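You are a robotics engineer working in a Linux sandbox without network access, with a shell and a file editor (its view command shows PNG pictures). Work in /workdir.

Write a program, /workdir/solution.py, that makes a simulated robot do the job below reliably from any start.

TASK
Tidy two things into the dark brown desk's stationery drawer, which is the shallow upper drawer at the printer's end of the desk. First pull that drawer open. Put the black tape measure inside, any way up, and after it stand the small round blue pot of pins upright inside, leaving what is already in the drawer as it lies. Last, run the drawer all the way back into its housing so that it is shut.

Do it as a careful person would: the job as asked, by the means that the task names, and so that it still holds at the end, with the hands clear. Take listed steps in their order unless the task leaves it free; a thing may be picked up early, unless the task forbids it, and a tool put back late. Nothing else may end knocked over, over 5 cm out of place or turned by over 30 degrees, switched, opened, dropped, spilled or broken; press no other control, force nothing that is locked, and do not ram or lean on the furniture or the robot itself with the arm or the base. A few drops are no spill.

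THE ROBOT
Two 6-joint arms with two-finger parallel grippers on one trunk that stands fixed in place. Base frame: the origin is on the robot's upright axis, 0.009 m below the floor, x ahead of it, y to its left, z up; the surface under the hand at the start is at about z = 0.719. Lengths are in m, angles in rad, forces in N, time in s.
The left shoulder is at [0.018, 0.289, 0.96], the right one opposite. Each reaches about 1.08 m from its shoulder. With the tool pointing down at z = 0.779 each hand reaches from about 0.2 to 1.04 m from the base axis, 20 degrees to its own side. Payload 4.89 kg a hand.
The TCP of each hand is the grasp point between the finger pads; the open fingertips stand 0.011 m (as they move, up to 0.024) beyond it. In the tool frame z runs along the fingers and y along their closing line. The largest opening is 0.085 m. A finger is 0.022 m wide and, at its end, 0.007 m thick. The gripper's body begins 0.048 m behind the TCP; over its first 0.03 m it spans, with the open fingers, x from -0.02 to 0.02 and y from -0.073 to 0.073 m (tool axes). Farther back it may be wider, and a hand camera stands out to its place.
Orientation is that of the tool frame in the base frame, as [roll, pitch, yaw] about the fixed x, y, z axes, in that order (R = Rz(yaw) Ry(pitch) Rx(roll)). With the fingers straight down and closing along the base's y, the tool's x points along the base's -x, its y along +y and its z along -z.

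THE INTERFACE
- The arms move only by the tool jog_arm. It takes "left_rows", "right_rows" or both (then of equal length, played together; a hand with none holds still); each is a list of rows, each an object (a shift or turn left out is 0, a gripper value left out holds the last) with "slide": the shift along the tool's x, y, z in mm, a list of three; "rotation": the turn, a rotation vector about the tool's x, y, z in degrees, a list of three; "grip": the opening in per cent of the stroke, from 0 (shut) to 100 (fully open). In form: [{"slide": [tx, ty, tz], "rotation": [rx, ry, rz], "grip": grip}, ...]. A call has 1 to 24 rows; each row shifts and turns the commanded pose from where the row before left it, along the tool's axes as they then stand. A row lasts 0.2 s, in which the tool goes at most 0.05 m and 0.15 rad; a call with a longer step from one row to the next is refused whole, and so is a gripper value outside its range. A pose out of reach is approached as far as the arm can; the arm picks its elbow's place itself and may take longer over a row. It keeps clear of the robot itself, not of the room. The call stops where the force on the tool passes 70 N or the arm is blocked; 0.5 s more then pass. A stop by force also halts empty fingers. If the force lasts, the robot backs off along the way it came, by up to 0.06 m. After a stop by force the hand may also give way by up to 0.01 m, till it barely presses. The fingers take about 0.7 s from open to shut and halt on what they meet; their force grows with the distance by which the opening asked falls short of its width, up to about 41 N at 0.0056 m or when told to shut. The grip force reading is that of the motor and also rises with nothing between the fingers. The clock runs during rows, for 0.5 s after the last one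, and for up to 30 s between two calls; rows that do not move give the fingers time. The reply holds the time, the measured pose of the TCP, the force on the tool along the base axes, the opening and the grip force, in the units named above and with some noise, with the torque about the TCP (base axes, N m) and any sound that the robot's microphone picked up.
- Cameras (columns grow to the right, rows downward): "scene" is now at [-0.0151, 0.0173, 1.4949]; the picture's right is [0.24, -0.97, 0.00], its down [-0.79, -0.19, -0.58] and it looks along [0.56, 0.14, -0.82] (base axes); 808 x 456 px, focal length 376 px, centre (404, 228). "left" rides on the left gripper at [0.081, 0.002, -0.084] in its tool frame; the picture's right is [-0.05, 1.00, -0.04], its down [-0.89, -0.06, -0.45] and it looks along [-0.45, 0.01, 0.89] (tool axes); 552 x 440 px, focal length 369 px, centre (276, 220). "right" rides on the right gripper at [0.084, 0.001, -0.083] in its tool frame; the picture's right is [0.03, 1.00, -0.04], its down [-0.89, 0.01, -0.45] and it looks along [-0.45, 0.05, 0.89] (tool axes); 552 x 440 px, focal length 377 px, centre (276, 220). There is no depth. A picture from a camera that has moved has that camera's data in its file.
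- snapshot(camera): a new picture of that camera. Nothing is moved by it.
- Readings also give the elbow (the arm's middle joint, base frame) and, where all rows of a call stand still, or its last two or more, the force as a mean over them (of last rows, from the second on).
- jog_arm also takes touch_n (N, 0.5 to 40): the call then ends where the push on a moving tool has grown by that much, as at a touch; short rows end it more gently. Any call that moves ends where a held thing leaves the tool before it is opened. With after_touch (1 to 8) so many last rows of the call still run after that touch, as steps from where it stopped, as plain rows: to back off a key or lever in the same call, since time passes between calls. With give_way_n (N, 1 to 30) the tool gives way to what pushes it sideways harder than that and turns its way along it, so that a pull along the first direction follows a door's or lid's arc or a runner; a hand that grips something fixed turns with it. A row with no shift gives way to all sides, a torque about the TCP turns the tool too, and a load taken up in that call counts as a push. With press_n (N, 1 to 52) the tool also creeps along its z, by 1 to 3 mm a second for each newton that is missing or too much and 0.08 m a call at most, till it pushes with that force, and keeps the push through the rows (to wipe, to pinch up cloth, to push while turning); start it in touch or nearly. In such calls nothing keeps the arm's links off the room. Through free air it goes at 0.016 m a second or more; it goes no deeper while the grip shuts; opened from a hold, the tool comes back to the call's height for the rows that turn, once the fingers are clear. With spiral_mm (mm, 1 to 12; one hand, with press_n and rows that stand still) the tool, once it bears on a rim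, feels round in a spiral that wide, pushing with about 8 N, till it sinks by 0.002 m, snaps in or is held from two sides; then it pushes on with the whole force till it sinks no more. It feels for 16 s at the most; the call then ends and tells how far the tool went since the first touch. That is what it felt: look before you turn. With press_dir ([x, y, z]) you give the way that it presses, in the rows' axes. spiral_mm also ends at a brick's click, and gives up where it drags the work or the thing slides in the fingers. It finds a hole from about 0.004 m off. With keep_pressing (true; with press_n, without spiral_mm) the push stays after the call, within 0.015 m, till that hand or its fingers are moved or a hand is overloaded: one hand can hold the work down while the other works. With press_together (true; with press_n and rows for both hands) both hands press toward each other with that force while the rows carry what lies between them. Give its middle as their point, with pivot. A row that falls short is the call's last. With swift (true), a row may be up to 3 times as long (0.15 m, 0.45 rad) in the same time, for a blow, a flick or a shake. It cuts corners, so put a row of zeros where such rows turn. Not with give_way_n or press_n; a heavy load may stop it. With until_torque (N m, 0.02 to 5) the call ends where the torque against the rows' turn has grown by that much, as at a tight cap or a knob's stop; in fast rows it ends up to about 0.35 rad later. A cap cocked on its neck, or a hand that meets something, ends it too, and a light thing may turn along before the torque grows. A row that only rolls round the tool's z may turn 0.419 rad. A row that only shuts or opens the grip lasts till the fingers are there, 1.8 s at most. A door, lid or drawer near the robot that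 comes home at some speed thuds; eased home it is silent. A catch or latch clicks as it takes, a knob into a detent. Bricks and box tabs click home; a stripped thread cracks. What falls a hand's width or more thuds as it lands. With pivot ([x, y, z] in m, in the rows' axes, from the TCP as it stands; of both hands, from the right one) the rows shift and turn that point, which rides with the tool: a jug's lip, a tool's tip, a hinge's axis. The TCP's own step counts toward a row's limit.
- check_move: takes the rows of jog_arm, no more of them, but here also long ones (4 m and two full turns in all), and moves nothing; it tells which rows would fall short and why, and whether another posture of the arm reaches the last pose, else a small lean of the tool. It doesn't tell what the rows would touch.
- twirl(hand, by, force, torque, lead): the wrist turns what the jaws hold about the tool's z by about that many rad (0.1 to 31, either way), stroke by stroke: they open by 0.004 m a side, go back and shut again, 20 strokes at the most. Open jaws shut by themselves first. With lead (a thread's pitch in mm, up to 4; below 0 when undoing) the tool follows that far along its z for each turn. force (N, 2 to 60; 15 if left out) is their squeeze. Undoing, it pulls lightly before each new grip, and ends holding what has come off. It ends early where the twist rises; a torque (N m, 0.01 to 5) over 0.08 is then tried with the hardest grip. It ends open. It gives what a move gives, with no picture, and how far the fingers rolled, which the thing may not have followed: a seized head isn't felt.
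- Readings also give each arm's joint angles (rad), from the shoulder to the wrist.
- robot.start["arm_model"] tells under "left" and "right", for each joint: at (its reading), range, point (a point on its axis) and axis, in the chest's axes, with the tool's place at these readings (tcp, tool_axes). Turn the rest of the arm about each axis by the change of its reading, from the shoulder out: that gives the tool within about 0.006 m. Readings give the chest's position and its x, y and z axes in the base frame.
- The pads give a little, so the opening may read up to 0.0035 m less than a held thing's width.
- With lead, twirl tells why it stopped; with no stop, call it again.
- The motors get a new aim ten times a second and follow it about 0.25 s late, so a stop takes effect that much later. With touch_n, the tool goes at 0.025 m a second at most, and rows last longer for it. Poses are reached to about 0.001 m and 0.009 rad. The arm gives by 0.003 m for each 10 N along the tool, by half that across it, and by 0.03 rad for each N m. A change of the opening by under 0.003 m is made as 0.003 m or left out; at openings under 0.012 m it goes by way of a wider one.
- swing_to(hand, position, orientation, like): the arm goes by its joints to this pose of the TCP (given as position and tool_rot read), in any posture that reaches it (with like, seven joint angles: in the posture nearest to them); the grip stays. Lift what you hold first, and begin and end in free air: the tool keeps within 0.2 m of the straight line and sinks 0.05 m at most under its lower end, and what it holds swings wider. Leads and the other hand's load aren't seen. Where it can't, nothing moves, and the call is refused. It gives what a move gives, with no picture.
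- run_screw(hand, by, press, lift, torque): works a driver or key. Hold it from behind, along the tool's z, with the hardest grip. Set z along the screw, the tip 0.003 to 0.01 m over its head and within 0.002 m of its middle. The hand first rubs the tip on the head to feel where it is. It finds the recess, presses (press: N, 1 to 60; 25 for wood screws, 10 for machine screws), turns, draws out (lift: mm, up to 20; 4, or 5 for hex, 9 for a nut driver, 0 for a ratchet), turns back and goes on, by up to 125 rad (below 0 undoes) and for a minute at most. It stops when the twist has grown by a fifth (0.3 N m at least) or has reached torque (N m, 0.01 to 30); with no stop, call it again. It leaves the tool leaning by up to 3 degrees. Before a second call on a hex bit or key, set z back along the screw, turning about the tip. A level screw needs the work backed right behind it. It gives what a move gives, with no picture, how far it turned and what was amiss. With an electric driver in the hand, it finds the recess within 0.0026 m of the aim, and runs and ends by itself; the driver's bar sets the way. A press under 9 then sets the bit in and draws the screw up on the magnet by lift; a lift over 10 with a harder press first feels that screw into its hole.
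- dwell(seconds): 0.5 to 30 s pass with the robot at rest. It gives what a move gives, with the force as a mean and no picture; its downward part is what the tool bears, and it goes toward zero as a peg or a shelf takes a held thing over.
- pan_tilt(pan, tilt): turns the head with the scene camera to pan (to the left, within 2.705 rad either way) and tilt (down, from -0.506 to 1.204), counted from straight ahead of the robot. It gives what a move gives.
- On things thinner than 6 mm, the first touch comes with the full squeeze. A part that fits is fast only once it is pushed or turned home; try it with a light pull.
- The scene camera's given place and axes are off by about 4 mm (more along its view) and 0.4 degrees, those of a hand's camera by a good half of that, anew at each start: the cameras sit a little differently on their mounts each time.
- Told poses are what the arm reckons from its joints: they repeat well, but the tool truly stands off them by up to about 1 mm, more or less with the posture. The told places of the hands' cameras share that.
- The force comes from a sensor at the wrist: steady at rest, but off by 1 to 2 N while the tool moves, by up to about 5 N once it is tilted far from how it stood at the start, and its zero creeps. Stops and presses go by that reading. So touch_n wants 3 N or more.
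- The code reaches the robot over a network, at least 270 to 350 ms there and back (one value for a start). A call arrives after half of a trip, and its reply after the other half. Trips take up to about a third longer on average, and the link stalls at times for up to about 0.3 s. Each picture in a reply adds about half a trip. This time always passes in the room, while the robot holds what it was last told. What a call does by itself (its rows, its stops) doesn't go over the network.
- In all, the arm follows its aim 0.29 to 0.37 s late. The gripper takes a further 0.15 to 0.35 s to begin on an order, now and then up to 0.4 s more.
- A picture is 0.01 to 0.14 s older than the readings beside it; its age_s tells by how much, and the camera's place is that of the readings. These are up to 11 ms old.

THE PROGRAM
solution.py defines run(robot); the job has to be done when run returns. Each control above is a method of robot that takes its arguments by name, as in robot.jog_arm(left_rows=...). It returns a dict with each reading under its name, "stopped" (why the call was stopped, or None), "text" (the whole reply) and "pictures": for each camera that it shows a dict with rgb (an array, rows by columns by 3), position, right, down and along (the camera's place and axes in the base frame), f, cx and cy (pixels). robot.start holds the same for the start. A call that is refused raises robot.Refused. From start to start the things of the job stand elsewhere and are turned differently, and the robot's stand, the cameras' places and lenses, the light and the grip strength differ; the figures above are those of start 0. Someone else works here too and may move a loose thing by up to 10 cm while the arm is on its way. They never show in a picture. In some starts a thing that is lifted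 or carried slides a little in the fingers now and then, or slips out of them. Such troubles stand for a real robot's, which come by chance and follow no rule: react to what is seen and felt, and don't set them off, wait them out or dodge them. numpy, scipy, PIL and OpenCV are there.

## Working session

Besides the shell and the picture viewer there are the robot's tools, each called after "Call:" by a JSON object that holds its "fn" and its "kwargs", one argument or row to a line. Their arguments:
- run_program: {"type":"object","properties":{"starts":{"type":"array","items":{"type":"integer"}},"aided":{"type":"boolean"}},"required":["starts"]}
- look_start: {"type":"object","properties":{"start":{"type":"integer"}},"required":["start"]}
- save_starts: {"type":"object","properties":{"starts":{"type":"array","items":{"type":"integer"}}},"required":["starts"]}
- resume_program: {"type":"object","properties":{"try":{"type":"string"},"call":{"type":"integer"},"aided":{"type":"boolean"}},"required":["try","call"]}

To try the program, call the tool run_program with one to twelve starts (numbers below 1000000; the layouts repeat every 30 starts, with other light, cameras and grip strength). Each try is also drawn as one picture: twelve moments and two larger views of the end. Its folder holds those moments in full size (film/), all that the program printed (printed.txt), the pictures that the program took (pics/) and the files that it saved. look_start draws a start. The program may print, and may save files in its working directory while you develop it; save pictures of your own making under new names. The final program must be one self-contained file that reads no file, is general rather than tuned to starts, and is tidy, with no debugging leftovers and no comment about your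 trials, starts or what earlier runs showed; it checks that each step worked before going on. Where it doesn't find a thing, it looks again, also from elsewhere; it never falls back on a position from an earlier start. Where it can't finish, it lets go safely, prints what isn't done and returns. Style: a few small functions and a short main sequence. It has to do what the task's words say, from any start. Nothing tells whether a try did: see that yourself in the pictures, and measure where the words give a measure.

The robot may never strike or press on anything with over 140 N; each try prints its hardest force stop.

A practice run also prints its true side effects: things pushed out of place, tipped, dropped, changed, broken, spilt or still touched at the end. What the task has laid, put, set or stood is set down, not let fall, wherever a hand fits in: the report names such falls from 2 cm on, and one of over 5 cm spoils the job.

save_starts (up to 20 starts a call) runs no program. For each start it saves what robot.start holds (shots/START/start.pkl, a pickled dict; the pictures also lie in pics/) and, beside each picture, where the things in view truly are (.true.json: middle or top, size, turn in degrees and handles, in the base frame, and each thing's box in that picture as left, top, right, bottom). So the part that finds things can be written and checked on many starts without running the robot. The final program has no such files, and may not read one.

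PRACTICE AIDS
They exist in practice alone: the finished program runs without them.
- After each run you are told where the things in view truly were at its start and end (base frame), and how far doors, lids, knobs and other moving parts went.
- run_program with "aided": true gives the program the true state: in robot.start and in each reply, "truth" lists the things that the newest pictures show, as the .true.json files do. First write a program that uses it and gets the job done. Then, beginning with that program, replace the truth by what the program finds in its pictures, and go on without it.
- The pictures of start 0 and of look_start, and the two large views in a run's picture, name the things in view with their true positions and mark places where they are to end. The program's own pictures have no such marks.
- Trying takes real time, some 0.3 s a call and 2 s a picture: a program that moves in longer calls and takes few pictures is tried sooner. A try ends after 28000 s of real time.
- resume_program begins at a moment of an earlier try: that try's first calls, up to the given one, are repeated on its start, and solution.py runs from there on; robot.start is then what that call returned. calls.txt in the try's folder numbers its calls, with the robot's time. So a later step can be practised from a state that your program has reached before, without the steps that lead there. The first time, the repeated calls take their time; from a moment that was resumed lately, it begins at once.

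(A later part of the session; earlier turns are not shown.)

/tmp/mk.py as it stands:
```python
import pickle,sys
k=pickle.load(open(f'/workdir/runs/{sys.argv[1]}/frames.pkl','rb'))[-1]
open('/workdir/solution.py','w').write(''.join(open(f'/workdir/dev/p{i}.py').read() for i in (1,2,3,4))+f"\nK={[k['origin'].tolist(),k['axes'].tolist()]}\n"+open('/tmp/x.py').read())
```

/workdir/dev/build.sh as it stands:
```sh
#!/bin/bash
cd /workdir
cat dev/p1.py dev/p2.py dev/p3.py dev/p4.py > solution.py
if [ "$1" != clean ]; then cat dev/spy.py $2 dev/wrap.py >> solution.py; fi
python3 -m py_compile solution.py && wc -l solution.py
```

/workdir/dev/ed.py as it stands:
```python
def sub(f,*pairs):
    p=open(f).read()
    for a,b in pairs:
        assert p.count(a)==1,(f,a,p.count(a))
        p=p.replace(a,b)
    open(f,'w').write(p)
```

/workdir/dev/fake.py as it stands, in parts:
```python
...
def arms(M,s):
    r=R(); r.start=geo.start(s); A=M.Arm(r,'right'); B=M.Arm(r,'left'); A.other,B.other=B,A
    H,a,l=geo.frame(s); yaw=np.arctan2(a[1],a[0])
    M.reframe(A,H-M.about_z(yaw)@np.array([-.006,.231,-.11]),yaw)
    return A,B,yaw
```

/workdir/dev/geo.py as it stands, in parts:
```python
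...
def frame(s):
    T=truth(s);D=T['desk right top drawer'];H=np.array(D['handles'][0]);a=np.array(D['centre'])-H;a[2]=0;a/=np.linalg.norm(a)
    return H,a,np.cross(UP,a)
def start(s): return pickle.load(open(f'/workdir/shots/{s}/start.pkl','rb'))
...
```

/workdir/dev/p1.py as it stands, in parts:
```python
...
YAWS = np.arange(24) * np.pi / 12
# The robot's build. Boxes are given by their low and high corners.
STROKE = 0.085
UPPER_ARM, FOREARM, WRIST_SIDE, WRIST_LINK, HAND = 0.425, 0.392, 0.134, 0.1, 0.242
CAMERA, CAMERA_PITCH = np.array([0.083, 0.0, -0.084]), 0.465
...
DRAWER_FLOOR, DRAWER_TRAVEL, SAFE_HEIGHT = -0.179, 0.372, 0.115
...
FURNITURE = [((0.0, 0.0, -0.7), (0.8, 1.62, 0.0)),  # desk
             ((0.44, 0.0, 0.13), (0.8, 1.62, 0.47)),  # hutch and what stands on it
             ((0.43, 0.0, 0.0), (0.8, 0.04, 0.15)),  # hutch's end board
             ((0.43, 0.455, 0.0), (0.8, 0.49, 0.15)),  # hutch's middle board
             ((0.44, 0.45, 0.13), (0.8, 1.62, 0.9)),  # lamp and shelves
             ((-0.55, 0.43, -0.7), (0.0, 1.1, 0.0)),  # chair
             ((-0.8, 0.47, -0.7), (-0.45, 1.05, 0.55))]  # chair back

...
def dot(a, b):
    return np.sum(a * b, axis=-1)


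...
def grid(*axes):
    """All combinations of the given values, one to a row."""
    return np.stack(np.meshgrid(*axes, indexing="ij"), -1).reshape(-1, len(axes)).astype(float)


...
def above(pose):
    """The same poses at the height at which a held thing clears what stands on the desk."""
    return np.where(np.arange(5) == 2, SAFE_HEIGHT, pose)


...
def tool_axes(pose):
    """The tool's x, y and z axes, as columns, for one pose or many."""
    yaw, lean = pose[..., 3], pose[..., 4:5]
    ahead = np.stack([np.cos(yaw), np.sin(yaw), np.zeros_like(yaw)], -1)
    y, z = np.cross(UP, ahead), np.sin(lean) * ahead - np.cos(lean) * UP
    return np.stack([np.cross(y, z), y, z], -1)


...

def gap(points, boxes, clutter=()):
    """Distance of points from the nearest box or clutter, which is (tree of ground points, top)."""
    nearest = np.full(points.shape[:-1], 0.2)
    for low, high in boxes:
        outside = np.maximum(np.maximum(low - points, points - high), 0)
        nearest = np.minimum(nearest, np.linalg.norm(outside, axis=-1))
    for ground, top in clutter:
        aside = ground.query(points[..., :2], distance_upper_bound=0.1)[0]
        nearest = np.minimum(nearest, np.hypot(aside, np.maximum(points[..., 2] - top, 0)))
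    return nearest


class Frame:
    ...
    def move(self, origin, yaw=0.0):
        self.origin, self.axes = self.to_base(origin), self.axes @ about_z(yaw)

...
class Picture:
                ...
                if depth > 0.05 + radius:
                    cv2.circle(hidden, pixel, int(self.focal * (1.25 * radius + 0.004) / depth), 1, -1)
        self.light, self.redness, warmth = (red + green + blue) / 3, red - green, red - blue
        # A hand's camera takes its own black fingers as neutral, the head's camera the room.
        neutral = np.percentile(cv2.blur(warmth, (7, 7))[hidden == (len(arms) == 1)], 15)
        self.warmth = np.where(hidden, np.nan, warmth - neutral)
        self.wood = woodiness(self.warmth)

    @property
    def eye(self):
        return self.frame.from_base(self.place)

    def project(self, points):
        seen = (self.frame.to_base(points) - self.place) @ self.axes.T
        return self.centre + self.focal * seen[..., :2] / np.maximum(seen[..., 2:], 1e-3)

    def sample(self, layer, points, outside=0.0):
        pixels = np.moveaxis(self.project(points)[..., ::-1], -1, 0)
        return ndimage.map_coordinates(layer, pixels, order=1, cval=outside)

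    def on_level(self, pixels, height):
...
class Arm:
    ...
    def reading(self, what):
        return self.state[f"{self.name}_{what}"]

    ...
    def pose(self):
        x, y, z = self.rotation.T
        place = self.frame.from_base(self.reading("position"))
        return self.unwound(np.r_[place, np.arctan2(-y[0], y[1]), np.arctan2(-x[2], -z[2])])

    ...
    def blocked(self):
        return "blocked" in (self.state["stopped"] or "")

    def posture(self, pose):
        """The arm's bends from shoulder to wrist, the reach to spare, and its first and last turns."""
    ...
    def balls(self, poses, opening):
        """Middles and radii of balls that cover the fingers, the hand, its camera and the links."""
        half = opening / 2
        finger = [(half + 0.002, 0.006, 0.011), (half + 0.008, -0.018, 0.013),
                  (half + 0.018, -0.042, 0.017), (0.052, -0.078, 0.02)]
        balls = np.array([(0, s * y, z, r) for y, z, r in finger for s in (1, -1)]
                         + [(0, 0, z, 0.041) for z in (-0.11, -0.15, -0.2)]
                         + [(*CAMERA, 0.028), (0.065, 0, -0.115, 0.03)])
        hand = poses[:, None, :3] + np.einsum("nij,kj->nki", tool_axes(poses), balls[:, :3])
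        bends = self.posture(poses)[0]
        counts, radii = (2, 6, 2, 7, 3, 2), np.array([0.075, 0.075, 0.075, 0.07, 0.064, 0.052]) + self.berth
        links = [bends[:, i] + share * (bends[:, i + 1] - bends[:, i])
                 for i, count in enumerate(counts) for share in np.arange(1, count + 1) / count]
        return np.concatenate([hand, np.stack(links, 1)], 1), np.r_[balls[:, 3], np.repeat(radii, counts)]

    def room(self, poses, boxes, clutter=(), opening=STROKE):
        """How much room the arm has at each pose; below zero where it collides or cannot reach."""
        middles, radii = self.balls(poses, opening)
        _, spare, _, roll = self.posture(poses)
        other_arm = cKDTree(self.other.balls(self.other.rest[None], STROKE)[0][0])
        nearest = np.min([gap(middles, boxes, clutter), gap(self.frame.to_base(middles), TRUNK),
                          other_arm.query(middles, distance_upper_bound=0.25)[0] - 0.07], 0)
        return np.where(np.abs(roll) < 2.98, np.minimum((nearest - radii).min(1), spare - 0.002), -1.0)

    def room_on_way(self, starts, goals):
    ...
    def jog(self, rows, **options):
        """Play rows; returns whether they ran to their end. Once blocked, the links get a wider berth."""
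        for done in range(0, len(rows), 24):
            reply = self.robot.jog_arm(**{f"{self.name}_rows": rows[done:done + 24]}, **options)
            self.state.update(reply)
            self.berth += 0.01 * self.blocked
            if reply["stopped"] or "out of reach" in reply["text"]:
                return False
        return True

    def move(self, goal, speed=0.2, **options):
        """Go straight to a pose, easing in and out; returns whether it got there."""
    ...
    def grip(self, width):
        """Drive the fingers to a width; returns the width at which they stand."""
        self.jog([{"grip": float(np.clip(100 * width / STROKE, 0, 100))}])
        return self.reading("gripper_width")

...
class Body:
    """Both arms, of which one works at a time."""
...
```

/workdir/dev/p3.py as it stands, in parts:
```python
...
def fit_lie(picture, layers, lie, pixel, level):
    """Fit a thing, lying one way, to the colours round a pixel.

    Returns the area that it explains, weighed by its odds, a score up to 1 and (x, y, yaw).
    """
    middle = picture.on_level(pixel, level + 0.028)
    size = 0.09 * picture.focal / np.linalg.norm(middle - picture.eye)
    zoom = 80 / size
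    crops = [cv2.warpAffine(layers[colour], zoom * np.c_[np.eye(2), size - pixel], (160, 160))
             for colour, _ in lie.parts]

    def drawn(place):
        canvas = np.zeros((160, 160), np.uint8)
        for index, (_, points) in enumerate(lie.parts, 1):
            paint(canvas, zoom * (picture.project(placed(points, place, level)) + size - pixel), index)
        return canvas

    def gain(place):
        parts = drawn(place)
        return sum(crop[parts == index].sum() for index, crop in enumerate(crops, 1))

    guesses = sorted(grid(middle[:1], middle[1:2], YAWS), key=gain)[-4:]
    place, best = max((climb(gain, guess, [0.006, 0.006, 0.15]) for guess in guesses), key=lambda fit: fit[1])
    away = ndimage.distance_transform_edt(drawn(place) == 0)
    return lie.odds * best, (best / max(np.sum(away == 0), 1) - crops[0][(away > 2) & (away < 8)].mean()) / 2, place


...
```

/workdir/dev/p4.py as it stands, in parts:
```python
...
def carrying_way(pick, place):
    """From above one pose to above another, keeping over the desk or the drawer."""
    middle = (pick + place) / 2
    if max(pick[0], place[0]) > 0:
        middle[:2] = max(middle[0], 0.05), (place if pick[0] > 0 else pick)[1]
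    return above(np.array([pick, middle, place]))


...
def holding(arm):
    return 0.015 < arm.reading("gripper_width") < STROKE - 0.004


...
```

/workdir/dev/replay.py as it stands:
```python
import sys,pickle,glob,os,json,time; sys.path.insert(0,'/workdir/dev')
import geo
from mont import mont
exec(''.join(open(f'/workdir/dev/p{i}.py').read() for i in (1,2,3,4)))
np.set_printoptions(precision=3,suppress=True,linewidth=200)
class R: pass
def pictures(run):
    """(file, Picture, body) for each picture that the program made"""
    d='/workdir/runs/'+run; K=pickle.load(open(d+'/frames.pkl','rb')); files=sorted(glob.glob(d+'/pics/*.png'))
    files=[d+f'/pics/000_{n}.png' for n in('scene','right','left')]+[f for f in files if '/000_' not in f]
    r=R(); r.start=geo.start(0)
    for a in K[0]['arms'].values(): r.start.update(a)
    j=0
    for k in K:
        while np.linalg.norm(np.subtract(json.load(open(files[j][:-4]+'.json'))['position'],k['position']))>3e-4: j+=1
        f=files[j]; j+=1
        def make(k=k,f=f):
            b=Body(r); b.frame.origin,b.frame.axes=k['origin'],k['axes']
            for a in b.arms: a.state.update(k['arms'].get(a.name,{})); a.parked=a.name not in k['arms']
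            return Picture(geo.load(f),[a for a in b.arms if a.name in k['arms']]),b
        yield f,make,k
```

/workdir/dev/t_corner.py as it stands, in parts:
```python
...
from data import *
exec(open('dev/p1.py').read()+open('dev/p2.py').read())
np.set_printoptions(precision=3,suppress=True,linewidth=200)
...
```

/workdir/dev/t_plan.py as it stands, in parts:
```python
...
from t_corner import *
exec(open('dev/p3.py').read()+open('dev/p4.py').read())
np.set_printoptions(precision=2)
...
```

View /tmp/m.png

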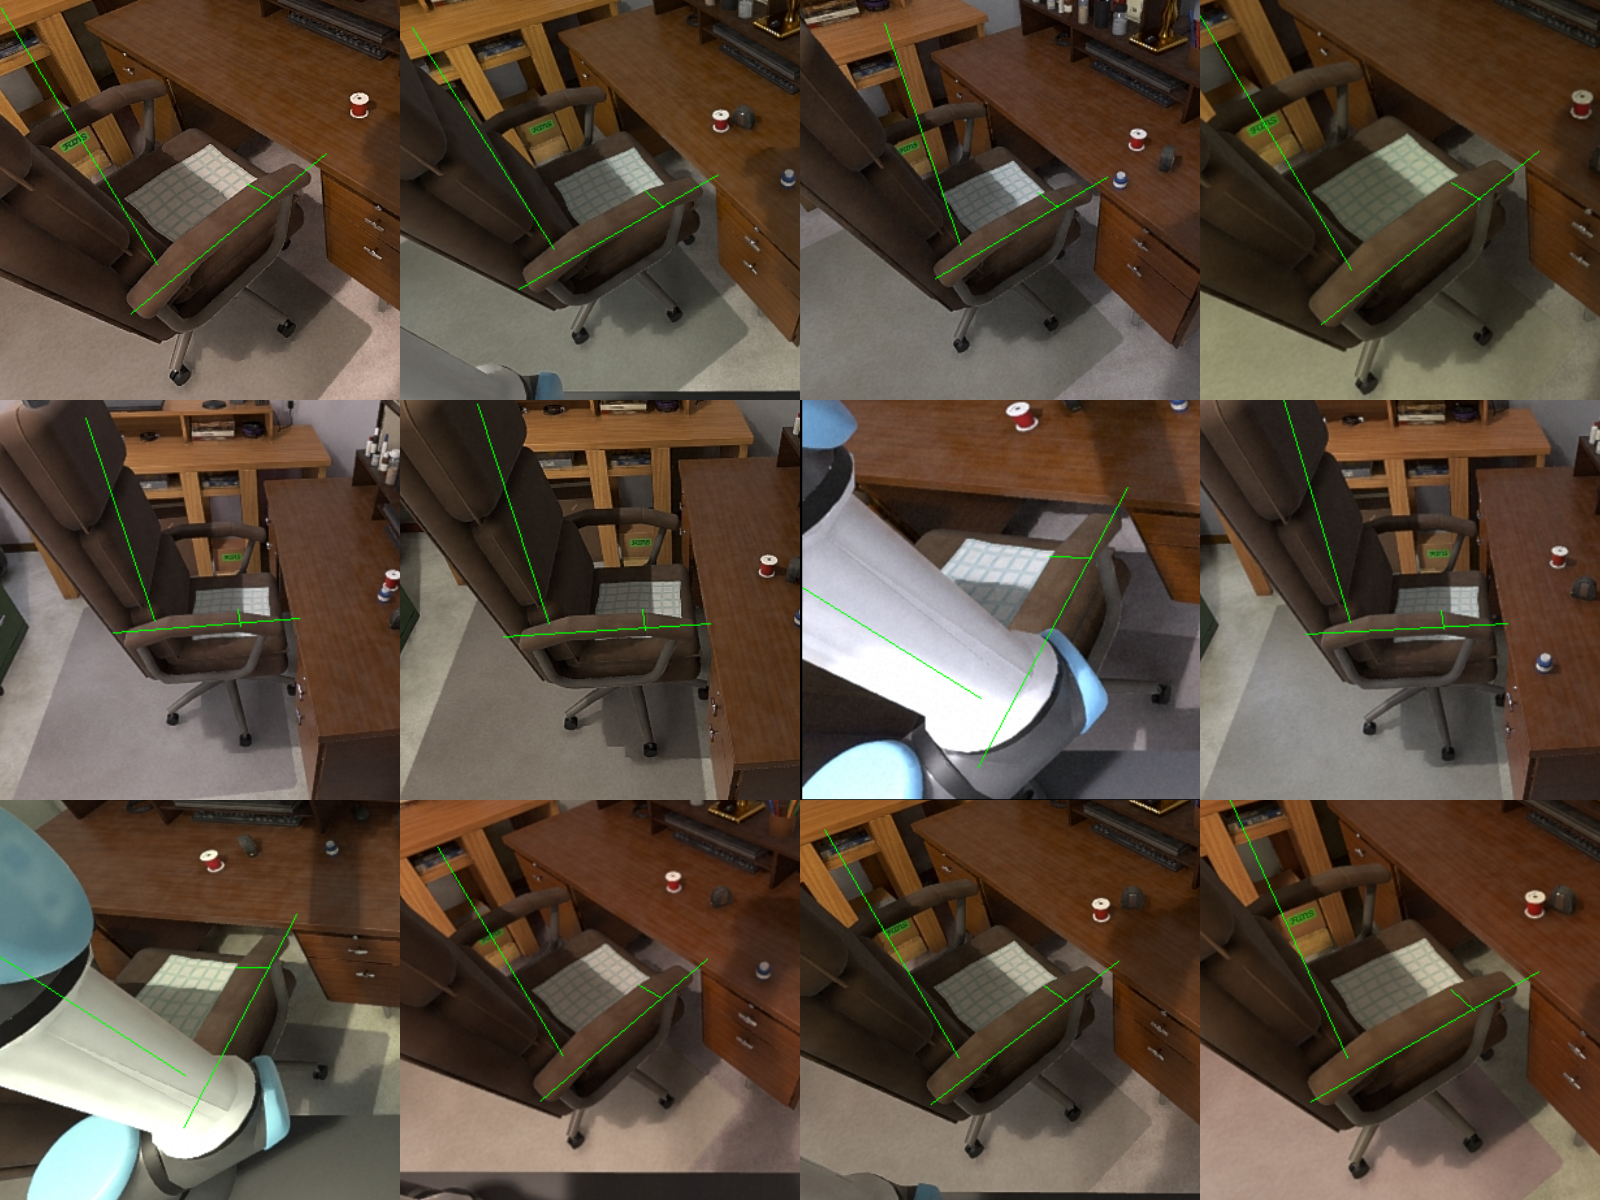

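```bash
cd /workdir && cat > /tmp/x.py <<'E'
def run(robot):
    np.set_printoptions(precision=3,suppress=True,linewidth=200)
    b=Body(robot); b.frame.origin,b.frame.axes=map(np.array,K)
    arm=b.arms[0]
    print(robot.start['right_joint angles'], arm.pose)
    m,r=arm.balls(arm.pose[None],0.085); m=m[0]
    D=np.linalg.norm(m[:13,None]-m[None,13:30],axis=-1)-r[:13,None]-r[None,13:30]
    print(D.min(), np.unravel_index(D.argmin(),D.shape)); print(D.min(0)); print(D.min(1)); print(arm.room(arm.pose[None],FURNITURE), arm.posture(arm.pose))
E
python3 /tmp/mk.py 027_start5; grep " 281.1" runs/027_start5/calls.txt
```

```text
99 281.1 s jog_arm
```

Call:
{"fn": "resume_program", "kwargs": {
  "try": "027_start5",
  "call": 99,
  "aided": true
}}

```text
start 5: the program ran to its end; ended at 281 s after 0 calls; force stops 0; side effects: phial tipped; phial was dropped, not set down; pot of pins was let fall 6 cm into its place; picture: runs/029_start5/film.png
truly, at the start (base frame, m): desk right top drawer middle [0.732, -0.247, 0.566], slid to 0.0 (shut 0.0, open 0.38); tape measure middle [0.986, -0.049, 0.753], turned 57.0 degrees; pot of pins middle [0.721, -0.167, 0.742], turned 62.0 degrees; copy holder middle [0.845, -0.542, 1.023], turned -141.0 degrees; desk right writing slide middle [0.75, -0.27, 0.67], slid to 0.0 (shut 0.0, open 0.3); office chair seat middle [0.709, 0.617, 0.753], turned to -0.0 degrees (shut 0.0, open 360.0)
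truly, at the end (base frame, m): desk right top drawer middle [0.503, 0.04, 0.566], slid to 0.3666 (shut 0.0, open 0.38); tape measure middle [0.505, 0.001, 0.574], turned 115.0 degrees; pot of pins middle [0.836, -0.147, 0.739], turned 36.0 degrees; desk right writing slide middle [0.75, -0.27, 0.67], slid to 0.0 (shut 0.0, open 0.3); computer mouse middle [1.026, -0.355, 0.738], turned -68.0 degrees; felt pen middle [1.128, -0.278, 0.969], turned 129.0 degrees; stapler middle [0.933, -0.471, 0.735], turned 139.0 degrees; ruler middle [0.651, -0.156, 0.542], turned -150.0 degrees; stapler arm middle [0.932, -0.47, 0.76], turned to -0.0 degrees (shut 0.0, open 9.0); felt pen middle [1.113, -0.319, 0.971], turned -172.0 degrees; pen cup middle [1.155, -0.313, 0.919], turned -51.0 degrees; felt pen middle [1.171, -0.273, 0.971], turned 69.0 degrees; felt pen middle [1.14, -0.353, 0.971], turned -111.0 degrees; copy holder middle [0.845, -0.542, 1.023], turned -141.0 degrees; felt pen middle [1.198, -0.307, 0.971], turned 8.0 degrees; felt pen middle [1.183, -0.347, 0.97], turned -51.0 degrees
truly, parts that move: desk right top drawer slides from 0 (shut) to 380 (open) mm: 0 at the start, 0 to 366.6 on the way, 366.6 at the end; desk right writing slide slides from 0 (shut) to 300 (open) mm: 0 at the start, 0 to 0 on the way, 0 at the end; office chair seat turns from 0 (shut) to 360 (open) degrees: -0 at the start, -0 to -0 on the way, -0 at the end; desk right file drawer slides from 0 (shut) to 400 (open) mm: 0 at the start, 0 to 0 on the way, 0 at the end; stapler arm turns from 0 (shut) to 9 (open) degrees: -0 at the start, -0 to -0 on the way, -0 at the end; desk lamp head turns from -20 (shut) to 30 (open) degrees: 0.3 at the start, 0.3 to 0.3 on the way, 0.3 at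 the end
[0.429, 1.054, 0.0, 1.126, 2.436, 2.548, -1.874] [ 0.205  0.374  0.12   3.053 -1.   ]
0.004038145703580562 (np.int64(6), np.int64(16))
[0.673 0.68  0.619 0.561 0.506 0.454 0.406 0.364 0.364 0.373 0.324 0.27  0.217 0.166 0.115 0.059 0.004]
[0.08  0.135 0.055 0.124 0.027 0.116 0.004 0.093 0.016 0.015 0.032 0.035 0.021]
[0.085] (array([[-0.067, -0.404,  0.241],
       [-0.21 , -0.367,  0.241],
       [-0.103, -0.013,  0.45 ],
       [ 0.026, -0.046,  0.45 ],
       [ 0.107,  0.265,  0.226],
       [-0.022,  0.299,  0.226],
       [ 0.002,  0.392,  0.251]]), np.float64(0.1255870676374765), np.float64(1.3156081277309355), np.float64(-1.8720403662784693))
```

```bash
cd /workdir && cat dev/v_layer.py; grep -n "spot pot" runs/027_start4/log.txt | cut -c1-150; ls runs/027_start4/pics/*.png | tr '\n' ' ' | sed 's#runs/027_start4/pics/##g'
```

```text
import sys; sys.path.insert(0,'/workdir/dev')
from replay import *
ims=[]
for a in sys.argv[1:]:
    run,n,w=a.split(':'); th=TAPE if w=='t' else POT
    S=json.load(open(f'runs/{run}/shots.json'))
    for s,(f,make,k) in zip(S,list(pictures(run))[3:]):
        if f'/{n}_' not in f: continue
        p,b=make(); t=b.frame.from_base(s['truth'][th.name]['centre']); c=p.project(t)
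        sf=DESK if t[2]>0 else Drawer(None,drawn_out(s['truth']['desk right top drawer']['now'])).inside
        on=surface_pixels(p,sf)[1]; L=colours(p,sf,on)[th.lies[0].parts[0][0]]
        size=0.07*p.focal/np.linalg.norm(p.eye-t); z=110/size; M=z*np.c_[np.eye(2),size-c]
        im=cv2.warpAffine(cv2.imread(f),M,(220,220),flags=cv2.INTER_CUBIC); im=np.uint8(255*(im/255)**.7)
        l=cv2.cvtColor(cv2.warpAffine(np.uint8(127+127*L),M,(220,220)),cv2.COLOR_GRAY2BGR)
        r=spot(p,th,sf,.2)
        if r:
            for _,pts in r.lie.parts: cv2.polylines(l,[cv2.convexHull(np.int32(z*(p.project(placed(pts,r.place,sf.level))+size-c)))],True,(0,0,255))
            cv2.putText(im,f'{r.score:.2f}',(2,14),0,.5,(255,255,255))
        ims.append(np.vstack([im,l]))
mont(ims,'/tmp/m.png',min(7,len(ims)))
85:## spot pot of pins desk (0.85, 0, array([0.331, 0.088, 5.28 ])) true [0.331 0.09  0.022] yaw 80.0 tilt 0 err [-0.145 -1.561]
88:## spot pot of pins desk (0.91, 0, array([0.331, 0.089, 5.344])) true [0.331 0.09  0.022] yaw 80.0 tilt 0 err [ 0.131 -0.907]
91:## spot pot of pins desk (0.86, 0, array([0.332, 0.089, 5.294])) true [0.331 0.09  0.022] yaw 80.0 tilt 0 err [ 0.832 -1.332]
107:## spot pot of pins desk (0.56, 0, array([0.178, 0.332, 5.434])) true [0.181 0.329 0.02 ] yaw -6.0 tilt 90 err [-2.821  3.242]
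110:## spot pot of pins desk None true [0.181 0.329 0.02 ] yaw -6.0 tilt 90 err 
113:## spot pot of pins desk (0.58, 0, array([0.178, 0.331, 5.288])) true [0.181 0.329 0.02 ] yaw -6.0 tilt 90 err [-3.065  2.377]
116:## spot pot of pins desk None true [0.181 0.329 0.02 ] yaw -6.0 tilt 90 err 
119:## spot pot of pins desk None true [0.181 0.329 0.02 ] yaw -6.0 tilt 90 err 
122:## spot pot of pins drawer None true [0.181 0.329 0.02 ] yaw -6.0 tilt 90 err 
125:## spot pot of pins desk (0.57, 0, array([0.176, 0.334, 5.115])) true [0.181 0.329 0.02 ] yaw -6.0 tilt 90 err [-4.231  5.432]
128:## spot pot of pins desk None true [0.181 0.329 0.02 ] yaw -6.0 tilt 90 err 
131:## spot pot of pins desk (0.56, 1, array([0.171, 0.338, 2.179])) true [0.181 0.329 0.02 ] yaw -6.0 tilt 90 err [-9.482  9.294]
134:## spot pot of pins desk (0.82, 1, array([0.18 , 0.328, 5.289])) true [0.181 0.329 0.02 ] yaw -6.0 tilt 90 err [-0.699 -0.465]
139:## spot pot of pins desk (0.84, 1, array([0.18 , 0.33 , 5.294])) true [0.181 0.329 0.02 ] yaw -6.0 tilt 90 err [-0.99   1.571]
160:## spot pot of pins desk (0.56, 0, array([0.174, 0.331, 5.386])) true [0.178 0.327 0.02 ] yaw -6.0 tilt 90 err [-3.87   4.312]
163:## spot pot of pins desk (0.86, 1, array([0.176, 0.329, 5.302])) true [0.178 0.327 0.02 ] yaw -6.0 tilt 90 err [-1.988  2.179]
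166:## spot pot of pins desk (0.84, 1, array([0.177, 0.33 , 5.307])) true [0.178 0.327 0.02 ] yaw -6.0 tilt 90 err [-1.542  3.222]
183:## spot pot of pins drawer (0.78, 0, array([-0.14 ,  0.159,  5.274])) true [-0.139  0.158 -0.157] yaw 71.0 tilt 0 err [-0.935  0.961]
186:## spot pot of pins drawer (0.79, 0, array([-0.14 ,  0.159,  5.352])) true [-0.139  0.158 -0.157] yaw 71.0 tilt 0 err [-0.271  0.461]
000_left.png 000_right.png 000_scene.png 004_right.png 005_left.png 007_scene.png 010_right.png 012_right.png 015_right.png 017_right.png 029_right.png 032_right.png 034_right.png 037_right.png 040_right.png 057_right.png 061_right.png 064_right.png 082_right.png 084_right.png 087_right.png 089_right.png 091_right.png 108_right.png 110_right.png 112_right.png 115_right.png 117_right.png 119_right.png 122_right.png 124_right.png 126_right.png 129_right.png 134_right.png 155_right.png 158_right.png 160_right.png 176_right.png 178_right.png 192_right.png 194_right.png 
```

```bash
cd /workdir && python3 dev/v_layer.py 027_start4:{108,110,112,115,117,122,124,126,129,134,155,158,176,178}:p
```

```text
(no output)
```

View /tmp/m.png

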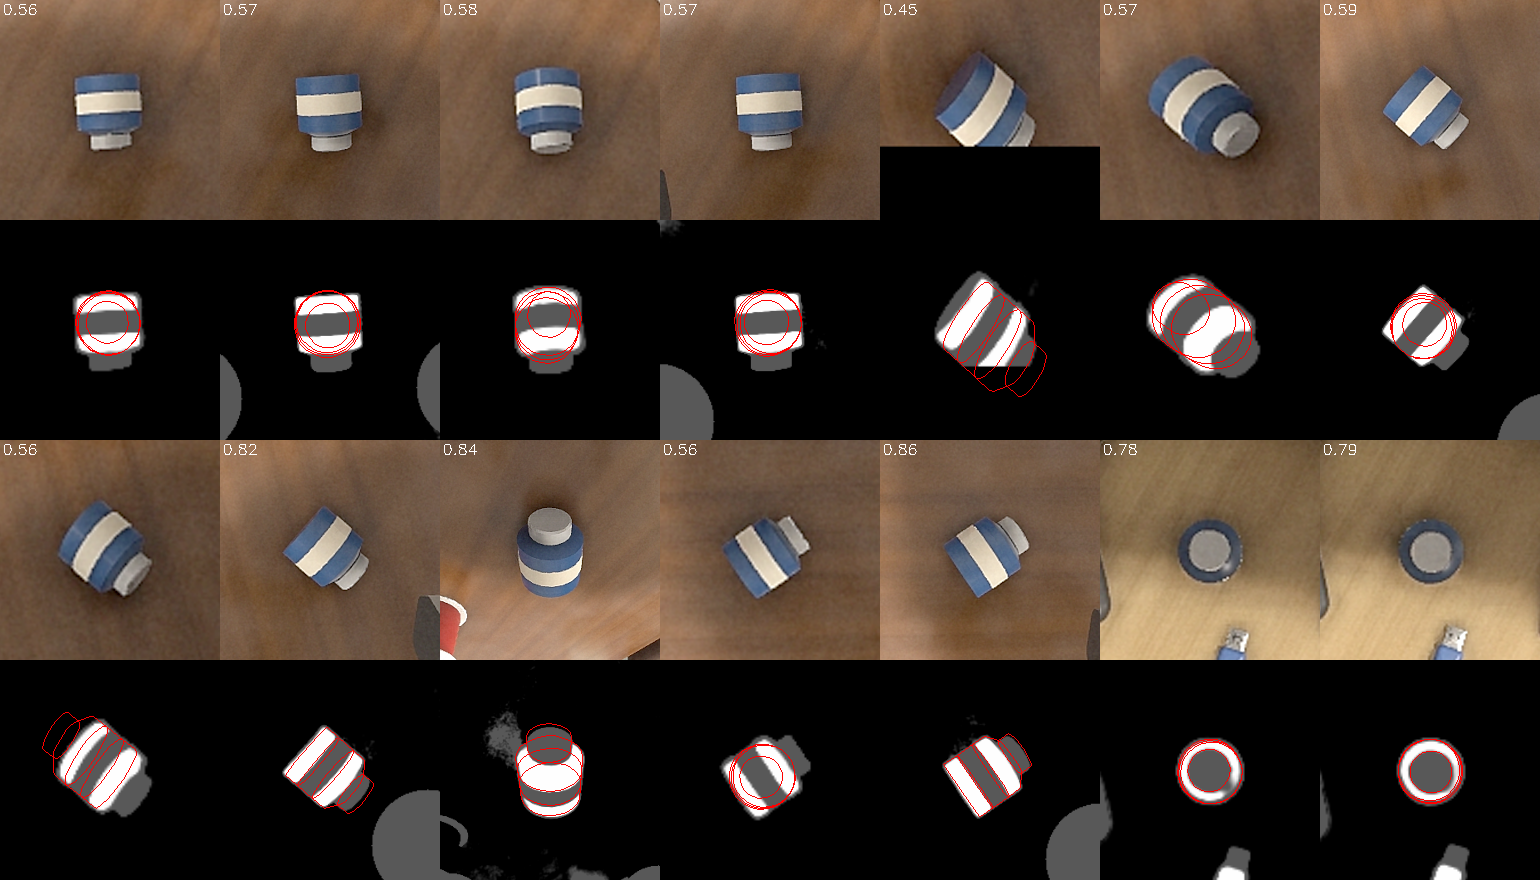

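```bash
cd /workdir && cat > /tmp/e.py <<'E'
import sys; sys.path.insert(0,'dev')
from ed import sub
sub('dev/p1.py',
('((-0.55, 0.43, -0.7), (0.0, 1.1, 0.0)),  # chair\n', "((-0.56, 0.43, -0.7), (0.0, 1.1, 0.0)),  # chair\n             ((-0.56, 0.39, -0.05), (-0.03, 0.5, 0.03)),  # its armrest\n"),
('(-0.45, 1.05, 0.55))]  # chair back','(-0.45, 1.05, 0.55))]  # its back'),
("[(0, 0, z, 0.041) for z in (-0.11, -0.15, -0.2)]\n                         + [(*CAMERA, 0.028), (0.065, 0, -0.115, 0.03)])",
 "[(0, 0, z, 0.041) for z in (-0.11, -0.15, -0.2)]\n                         + [(*CAMERA, 0.028), (0.065, 0, -0.115, 0.03), (0, 0, -0.27, 0.048)])"),
('''        _, spare, _, roll = self.posture(poses)
        other_arm''','''        bends, spare, _, roll = self.posture(poses)
        other_arm'''),
('''        return np.where(np.abs(roll) < 2.98, np.minimum((nearest - radii).min(1), spare - 0.002), -1.0)
''','''        to_own_forearm = from_segment(middles[:, :HAND_BALLS], bends[:, 3:4], bends[:, 4:5]) - 0.08 - self.berth
        nearest[:, :HAND_BALLS] = np.minimum(nearest[:, :HAND_BALLS], to_own_forearm)
        return np.where(np.abs(roll) < 2.98, np.minimum((nearest - radii).min(1), spare - 0.002), -1.0)
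'''),
('''def gap(points''','''def from_segment(points, start, end):
    """Distance of points from the straight line between two ends."""
    share = np.clip(dot(points - start, end - start) / dot(end - start, end - start), 0, 1)
    return np.linalg.norm(points - start - share[..., None] * (end - start), axis=-1)


def gap(points'''),
('STROKE = 0.085\n','STROKE, HAND_BALLS = 0.085, 13\n'),
('''Once blocked, the links get a wider berth."""''','''After a hitch, the links get a wider berth."""'''),
('''            self.berth += 0.01 * self.blocked
            if reply["stopped"] or "out of reach" in reply["text"]:
''','''            self.berth += 0.01 * self.blocked
            if reply["stopped"] or self.blocked:
'''),
('''        return "blocked" in (self.state["stopped"] or "")''','''        return "blocked" in (self.state["stopped"] or "") or "out of reach" in self.state["text"]'''),
('''    @property
    def force(self):
        return self.reading("contact_force") @ self.frame.axes

''',''),
)
sub('dev/p3.py',
('''    guesses = sorted(grid(middle[:1], middle[1:2], YAWS), key=gain)[-4:]
''','''    guesses = sorted(grid(*middle[:2, None] + [-0.01, 0, 0.01], YAWS), key=gain)[-4:]
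'''))
sub('dev/p4.py',('return 0.015 < arm.reading','return 0.026 < arm.reading'))
E
python3 /tmp/e.py; cat dev/t_all.py; nproc
```

```text
"""spot() on every logged picture of whole aided runs"""
import sys; sys.path.insert(0,'/workdir/dev')
from replay import *
from multiprocessing import Pool
cv2.setNumThreads(1)
def one(run):
    S=json.load(open(f'runs/{run}/shots.json')); out=[]
    for s,(f,make,k) in zip(S,list(pictures(run))[3:]):
        if 'find_' in s['who'] or not s['truth']: continue
        p,b=make(); now=s['truth']['desk right top drawer']['now']; D=Drawer(None,drawn_out(now))
        aim=p.on_level(p.centre,0.)
        for surface in (DESK,D.inside):
            if (surface is DESK)!=(p.on_level(p.centre,surface.level)[0]>0): continue
            for th in (TAPE,POT):
                t=s['truth'].get(th.name)
                if not t: continue
                c=b.frame.from_base(t['centre']); uv=p.project(c); ty=np.radians(t['yaw'])-np.arctan2(b.frame.axes[1,0],b.frame.axes[0,0])
                vis=(c[2]>0)==(surface is DESK) and 30<uv[0]<522 and 30<uv[1]<410 and np.isfinite(p.warmth[int(uv[1])-20:int(uv[1])+20,int(uv[0])-20:int(uv[0])+20]).all()
                r=spot(p,th,surface,.3)
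                o=dict(f=f[14:],th=th.name[:4],sf='desk' if surface is DESK else 'drawer',vis=bool(vis),tilt=t['tilt'],who=s['who'][:8],score=0)
                if r: o.update(score=round(float(r.score),2),e=((r.place[:2]-c[:2])*1000).round(),ey=round((np.degrees(r.place[2]-ty)+90)%180-90),lie=[l is r.lie for l in th.lies].index(True),at=r.place[:2].round(2))
                out.append(o)
    return out
if __name__=='__main__':
    runs=sorted(os.path.basename(os.path.dirname(f)) for a in sys.argv[1:] for f in glob.glob(f'runs/{a}*/frames.pkl'))
    with Pool() as P: O=sum(P.map(one,runs,1),[])
    G={}
    for o in O:
        hit=o['score'] and np.linalg.norm(o['e'])<25
        if hit and o['vis']: G.setdefault((o['sf'],o['th'],'lying' if o['tilt']>45 else 'up'),[]).append(o)
        elif o['score'] and not hit: G.setdefault((o['sf'],o['th'],'FALSE'),[]).append(o)
        if o['vis'] and not hit: print('MISS',*o.values())
        elif hit and o['vis'] and (o['score']<.7 or np.linalg.norm(o['e'])>8 or o['lie']!=(45<o['tilt']<135)): print('WEAK',*o.values())
        elif not hit and o['score']>.55: print('FALSE',*o.values())
    for k,v in sorted(G.items()): print(k,len(v),np.percentile([o['score'] for o in v],[0,10,50,90,100]),'' if k[2]=='FALSE' else np.percentile([np.linalg.norm(o['e']) for o in v],[50,90,100]))
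2
```

```bash
cd /workdir && time python3 dev/t_all.py 027_start4 027_start6 027_start7 024_start17 2>&1 | cut -c1-170
```

```text
WEAK 024_start17/pics/037_left.png tape desk True 1 look_dow 0.61 [3. 6.] 23 0 [0.34 0.38]
WEAK 024_start17/pics/070_right.png tape desk True 90 look_dow 0.76 [-4. -8.] -37 0 [0.32 0.41]
WEAK 027_start4/pics/057_right.png tape desk True 103 look_dow 0.92 [-0. -2.] 3 0 [0.12 0.33]
WEAK 027_start4/pics/061_right.png tape desk True 103 look_dow 0.9 [ 1. -1.] 3 0 [0.12 0.33]
WEAK 027_start4/pics/064_right.png tape desk True 103 transfer 0.93 [-0. -2.] 2 0 [0.12 0.33]
WEAK 027_start4/pics/082_right.png tape drawer True 103 look_dow 0.89 [-1.  1.] 9 0 [-0.07  0.31]
WEAK 027_start4/pics/084_right.png tape drawer True 103 look_dow 0.91 [1. 0.] 4 0 [-0.07  0.31]
WEAK 027_start4/pics/119_right.png tape drawer True 103 look_dow 0.86 [-4. -3.] 9 0 [-0.07  0.31]
MISS 027_start4/pics/134_right.png tape drawer True 103 transfer 0
MISS 027_start4/pics/160_right.png tape drawer True 103 transfer 0
FALSE 027_start4/pics/176_right.png tape drawer False 103 look_dow 0.65 [  53. -181.] 65 0 [-0.01  0.13]
FALSE 027_start7/pics/029_right.png tape drawer False 1 look_dow 0.57 [ -97. -119.] -42 1 [-0.01  0.13]
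WEAK 027_start7/pics/057_right.png tape desk True 103 look_dow 0.77 [-2. -1.] 4 0 [0.14 0.23]
WEAK 027_start7/pics/060_right.png tape desk True 103 look_dow 0.96 [-2. -2.] 3 0 [0.14 0.23]
WEAK 027_start7/pics/063_right.png tape desk True 103 transfer 0.83 [-1. -9.] 5 0 [0.14 0.22]
WEAK 027_start7/pics/063_right.png pot  desk True 0 transfer 0.6 [-2. -1.] 38 0 [0.25 0.3 ]
WEAK 027_start7/pics/081_right.png tape drawer True 103 look_dow 0.83 [-2. -1.] 5 0 [-0.13  0.16]
WEAK 027_start7/pics/083_right.png tape drawer True 103 look_dow 0.83 [-2. -1.] 3 0 [-0.13  0.16]
WEAK 027_start7/pics/152_right.png tape drawer True 103 look_dow 0.72 [-1. -7.] -6 0 [-0.13  0.16]
WEAK 027_start7/pics/154_right.png tape drawer True 103 look_dow 0.73 [-1. -5.] -7 0 [-0.13  0.16]
('desk', 'pot ', 'FALSE') 1 [0.32 0.32 0.32 0.32 0.32] 
('desk', 'pot ', 'lying') 23 [0.74  0.822 0.87  0.89  0.92 ] [3.162 4.123 5.   ]
('desk', 'pot ', 'up') 20 [0.6   0.816 0.855 0.91  0.94 ] [2.118 3.162 3.606]
('desk', 'tape', 'FALSE') 19 [0.31  0.382 0.43  0.5   0.5  ] 
('desk', 'tape', 'lying') 11 [0.76 0.77 0.85 0.93 0.96] [2.    8.944 9.055]
('desk', 'tape', 'up') 15 [0.61  0.788 0.85  0.902 0.93 ] [2.    3.097 6.708]
('drawer', 'pot ', 'FALSE') 16 [0.31  0.435 0.46  0.48  0.48 ] 
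('drawer', 'pot ', 'up') 6 [0.78  0.785 0.83  0.88  0.88 ] [1.207 2.236 2.236]
('drawer', 'tape', 'FALSE') 12 [0.42  0.422 0.465 0.566 0.65 ] 
('drawer', 'tape', 'lying') 7 [0.72  0.726 0.83  0.898 0.91 ] [2.236 5.888 7.071]
('drawer', 'tape', 'up') 2 [0.82 0.83 0.87 0.91 0.92] [2.943 4.166 4.472]
real	0m42.440s
user	1m5.210s
sys	0m1.176s
```

```bash
cd /workdir && ls runs/024_start17/pics/*.png | tr '\n' ' ' | sed 's#runs/024_start17/pics/##g'; python3 dev/v_layer.py 024_start17:{037,064,066,068,070,072,074,076}:t 027_start4:176:t
```

```text
000_left.png 000_right.png 000_scene.png 004_right.png 005_left.png 007_scene.png 010_right.png 016_left.png 018_left.png 031_left.png 034_left.png 037_left.png 044_right.png 047_right.png 060_right.png 063_right.png 065_right.png 068_right.png 070_right.png 
```

View /tmp/m.png

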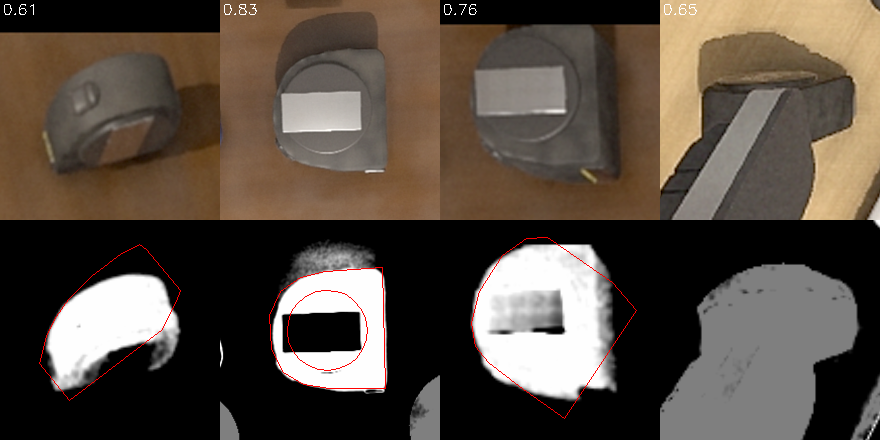

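```bash
cd /workdir && cat > dev/x_drop.py <<'E'


_bring = bring
_dropped = set()


def bring(arm, place):
    """practice only: let each thing fall once, tilted"""
    key = round(float(place[2] - DRAWER_FLOOR + 0.008 * tool_axes(place)[2, 2]), 3) == 0.022
    if key in _dropped or place[0] > 0.03: return _bring(arm, place)
    _dropped.add(key)
    rng = np.random.default_rng(int(arm.robot.start['pictures']['scene']['rgb'].sum()) + key)
    way = carrying_way(arm.pose, place); lean = arm.pose[4]
    arm.move(way[0])
    where = WHERE[key]
    if where == 'desk': goal = np.r_[rng.uniform(0.12, 0.25), rng.uniform(0.2, 0.4), 0.1, way[1][3:]]
    else: goal = np.r_[rng.uniform(-0.2, -0.1), rng.uniform(0.15, 0.3), 0.05, way[2][3:]]; arm.move(way[1])
    arm.move(above(goal))
    if key:
        tilt = np.array([[*goal[:4], lean + d] for d in (-0.9, 0.9)])
        goal = tilt[np.argmax(arm.room(tilt, FURNITURE))]
        arm.move(goal); arm.grip(STROKE); arm.grip(0)
    else:
        arm.move(goal)
        arm.jog([{"rotation": [5, 0, 0]}] * 7); arm.grip(STROKE); arm.grip(0); arm.jog([{"rotation": [-5, 0, 0]}] * 7)
    return False
E
echo "WHERE = ['desk', 'desk']" > /tmp/w1.py; echo "WHERE = ['drawer', 'drawer']" > /tmp/w2.py; dev/build.sh spy "dev/x_drop.py /tmp/w1.py"; (python3 dev/t_plan.py > /tmp/plans.txt 2>&1 &)
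```

```text
976 solution.py
```

Call:
{"fn": "run_program", "kwargs": {
  "starts": [4,5,17],
  "aided": true
}}

```text
start 4: the program ran to its end; ended at 97 s after 44 calls; force stops 0; side effects: tape measure was dropped, not set down; tape measure was let fall 6 cm into its place; picture: runs/030_start4/film.png
truly, at the start (base frame, m): desk right top drawer middle [0.858, -0.21, 0.562], slid to 0.0 (shut 0.0, open 0.38); tape measure middle [0.826, -0.267, 0.748], turned -15.0 degrees; pot of pins middle [0.856, -0.384, 0.737], turned 80.0 degrees; wire spool middle [1.002, -0.028, 0.74], turned -39.0 degrees
truly, at the end (base frame, m): desk right top drawer middle [0.575, 0.021, 0.562], slid to 0.3657 (shut 0.0, open 0.38); tape measure middle [0.945, -0.142, 0.748], turned 0.0 degrees; inside of the desk right top drawer top [0.618, -0.014, 0.536], turned -129.0 degrees; pot of pins middle [0.856, -0.384, 0.737], turned 80.0 degrees; wire spool middle [1.002, -0.028, 0.74], turned -39.0 degrees; desk right writing slide middle [0.881, -0.229, 0.666], slid to 0.0 (shut 0.0, open 0.3); computer mouse middle [1.169, -0.266, 0.733], turned -88.0 degrees; ruler middle [0.767, -0.143, 0.537], turned -132.0 degrees; felt pen middle [1.252, -0.158, 0.965], turned 141.0 degrees; felt pen middle [1.246, -0.2, 0.966], turned -159.0 degrees; pen cup middle [1.286, -0.185, 0.915], turned -39.0 degrees; copy holder middle [1.032, -0.475, 1.019], turned -129.0 degrees; felt pen middle [1.279, -0.228, 0.966], turned -99.0 degrees; felt pen middle [1.293, -0.143, 0.966], turned 81.0 degrees; stapler arm middle [1.095, -0.481, 0.756], turned to -0.0 degrees (shut 0.0, open 9.0); stapler middle [1.096, -0.48, 0.731], turned -123.0 degrees
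truly, parts that move: desk right top drawer slides from 0 (shut) to 380 (open) mm: 0 at the start, 0 to 365.7 on the way, 365.7 at the end; desk right writing slide slides from 0 (shut) to 300 (open) mm: 0 at the start, 0 to 0 on the way, 0 at the end; desk right file drawer slides from 0 (shut) to 400 (open) mm: 0 at the start, 0 to 0 on the way, 0 at the end; stapler arm turns from 0 (shut) to 9 (open) degrees: -0 at the start, -0 to -0 on the way, -0 at the end; printer power switch turns from 0 (shut) to 18 (open) degrees: -0 at the start, -0 to -0 on the way, -0 at the end
Refused: row 1 steps farther than a row can; nothing moved take:1r 12 pics

start 5: the program ran to its end; ended at 98 s after 44 calls; force stops 0; side effects: none; picture: runs/030_start5/film.png
truly, at the start (base frame, m): desk right top drawer middle [0.732, -0.247, 0.566], slid to 0.0 (shut 0.0, open 0.38); tape measure middle [0.986, -0.049, 0.753], turned 57.0 degrees; pot of pins middle [0.721, -0.167, 0.742], turned 62.0 degrees; copy holder middle [0.845, -0.542, 1.023], turned -141.0 degrees; desk right writing slide middle [0.75, -0.27, 0.67], slid to 0.0 (shut 0.0, open 0.3); office chair seat middle [0.709, 0.617, 0.753], turned to -0.0 degrees (shut 0.0, open 360.0)
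truly, at the end (base frame, m): desk right top drawer middle [0.506, 0.037, 0.566], slid to 0.3628 (shut 0.0, open 0.38); tape measure middle [0.764, -0.185, 0.735], turned 92.0 degrees; inside of the desk right top drawer top [0.541, -0.007, 0.54], turned -141.0 degrees; pot of pins middle [0.695, -0.158, 0.742], turned 79.0 degrees; desk right writing slide middle [0.75, -0.27, 0.67], slid to 0.0 (shut 0.0, open 0.3); stapler middle [0.933, -0.471, 0.735], turned 139.0 degrees; stapler arm middle [0.932, -0.47, 0.76], turned to -0.0 degrees (shut 0.0, open 9.0); wire spool middle [0.975, 0.026, 0.744], turned -51.0 degrees; ruler middle [0.653, -0.159, 0.542], turned -150.0 degrees; copy holder middle [0.845, -0.542, 1.023], turned -141.0 degrees; felt pen middle [1.113, -0.319, 0.971], turned -172.0 degrees; felt pen middle [1.128, -0.278, 0.969], turned 129.0 degrees; pen cup middle [1.155, -0.313, 0.919], turned -51.0 degrees; felt pen middle [1.14, -0.353, 0.971], turned -111.0 degrees; felt pen middle [1.171, -0.273, 0.971], turned 69.0 degrees; magnifying glass middle [0.525, -0.097, 0.549], turned -139.0 degrees
truly, parts that move: desk right top drawer slides from 0 (shut) to 380 (open) mm: 0 at the start, 0 to 362.8 on the way, 362.8 at the end; desk right writing slide slides from 0 (shut) to 300 (open) mm: 0 at the start, 0 to 0 on the way, 0 at the end; office chair seat turns from 0 (shut) to 360 (open) degrees: -0 at the start, -0 to -0 on the way, -0 at the end; desk right file drawer slides from 0 (shut) to 400 (open) mm: 0 at the start, 0 to 0 on the way, 0 at the end; stapler arm turns from 0 (shut) to 9 (open) degrees: -0 at the start, -0 to -0 on the way, -0 at the end; desk lamp head turns from -20 (shut) to 30 (open) degrees: 0.3 at the start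, 0.3 to 0.3 on the way, 0.3 at the end
Refused: row 1 steps farther than a row can; nothing moved take:1r 12 pics

start 17: the program ran to its end; ended at 355 s after 129 calls; force stops 2, the hardest at 442 N; side effects: phial tipped; pressed on desk with the arm or base; picture: runs/030_start17/film.png
truly, at the start (base frame, m): desk right top drawer middle [0.742, -0.286, 0.563], slid to 0.0 (shut 0.0, open 0.38); tape measure middle [0.9, -0.38, 0.75], turned 96.0 degrees; pot of pins middle [1.037, -0.35, 0.739], turned -175.0 degrees; copy holder middle [0.682, -0.597, 1.02], turned -174.0 degrees; desk right writing slide middle [0.745, -0.316, 0.667], slid to 0.0 (shut 0.0, open 0.3)
truly, at the end (base frame, m): desk right top drawer middle [0.701, 0.08, 0.563], slid to 0.3681 (shut 0.0, open 0.38); tape measure middle [0.623, 0.068, 0.553], turned 52.0 degrees; inside of the desk right top drawer top [0.707, 0.024, 0.537], turned -174.0 degrees; pen cup middle [1.07, -0.539, 0.916], turned -52.0 degrees; felt pen middle [1.043, -0.505, 0.966], turned 128.0 degrees; felt pen middle [1.028, -0.545, 0.968], turned -172.0 degrees; computer mouse middle [0.978, -0.593, 0.735], turned -175.0 degrees; felt pen middle [1.086, -0.5, 0.968], turned 68.0 degrees; felt pen middle [1.054, -0.579, 0.968], turned -112.0 degrees; felt pen middle [1.112, -0.534, 0.968], turned 7.0 degrees; felt pen middle [1.097, -0.574, 0.967], turned -52.0 degrees; file folder middle [0.977, -0.718, 0.998], turned -174.0 degrees; file folder middle [0.955, -0.721, 0.999], turned -174.0 degrees; file folder middle [0.932, -0.723, 0.997], turned -174.0 degrees; file folder middle [0.909, -0.726, 0.999], turned -174.0 degrees; file folder middle [0.886, -0.729, 1.0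], turned -174.0 degrees
truly, parts that move: desk right top drawer slides from 0 (shut) to 380 (open) mm: 0 at the start, 0 to 368.1 on the way, 368.1 at the end; desk right writing slide slides from 0 (shut) to 300 (open) mm: 0 at the start, 0 to 0 on the way, 0 at the end; desk right file drawer slides from 0 (shut) to 400 (open) mm: 0 at the start, 0 to 0 on the way, 0 at the end; desk lamp head turns from -20 (shut) to 30 (open) degrees: 0.3 at the start, 0.3 to 0.3 on the way, 0.3 at the end
Refused: row 1 steps farther than a row can; nothing moved take:1r carry:0 take:1r carry:0 take:1r carry:0 take:1r carry:1 take:1r 30 pics
```

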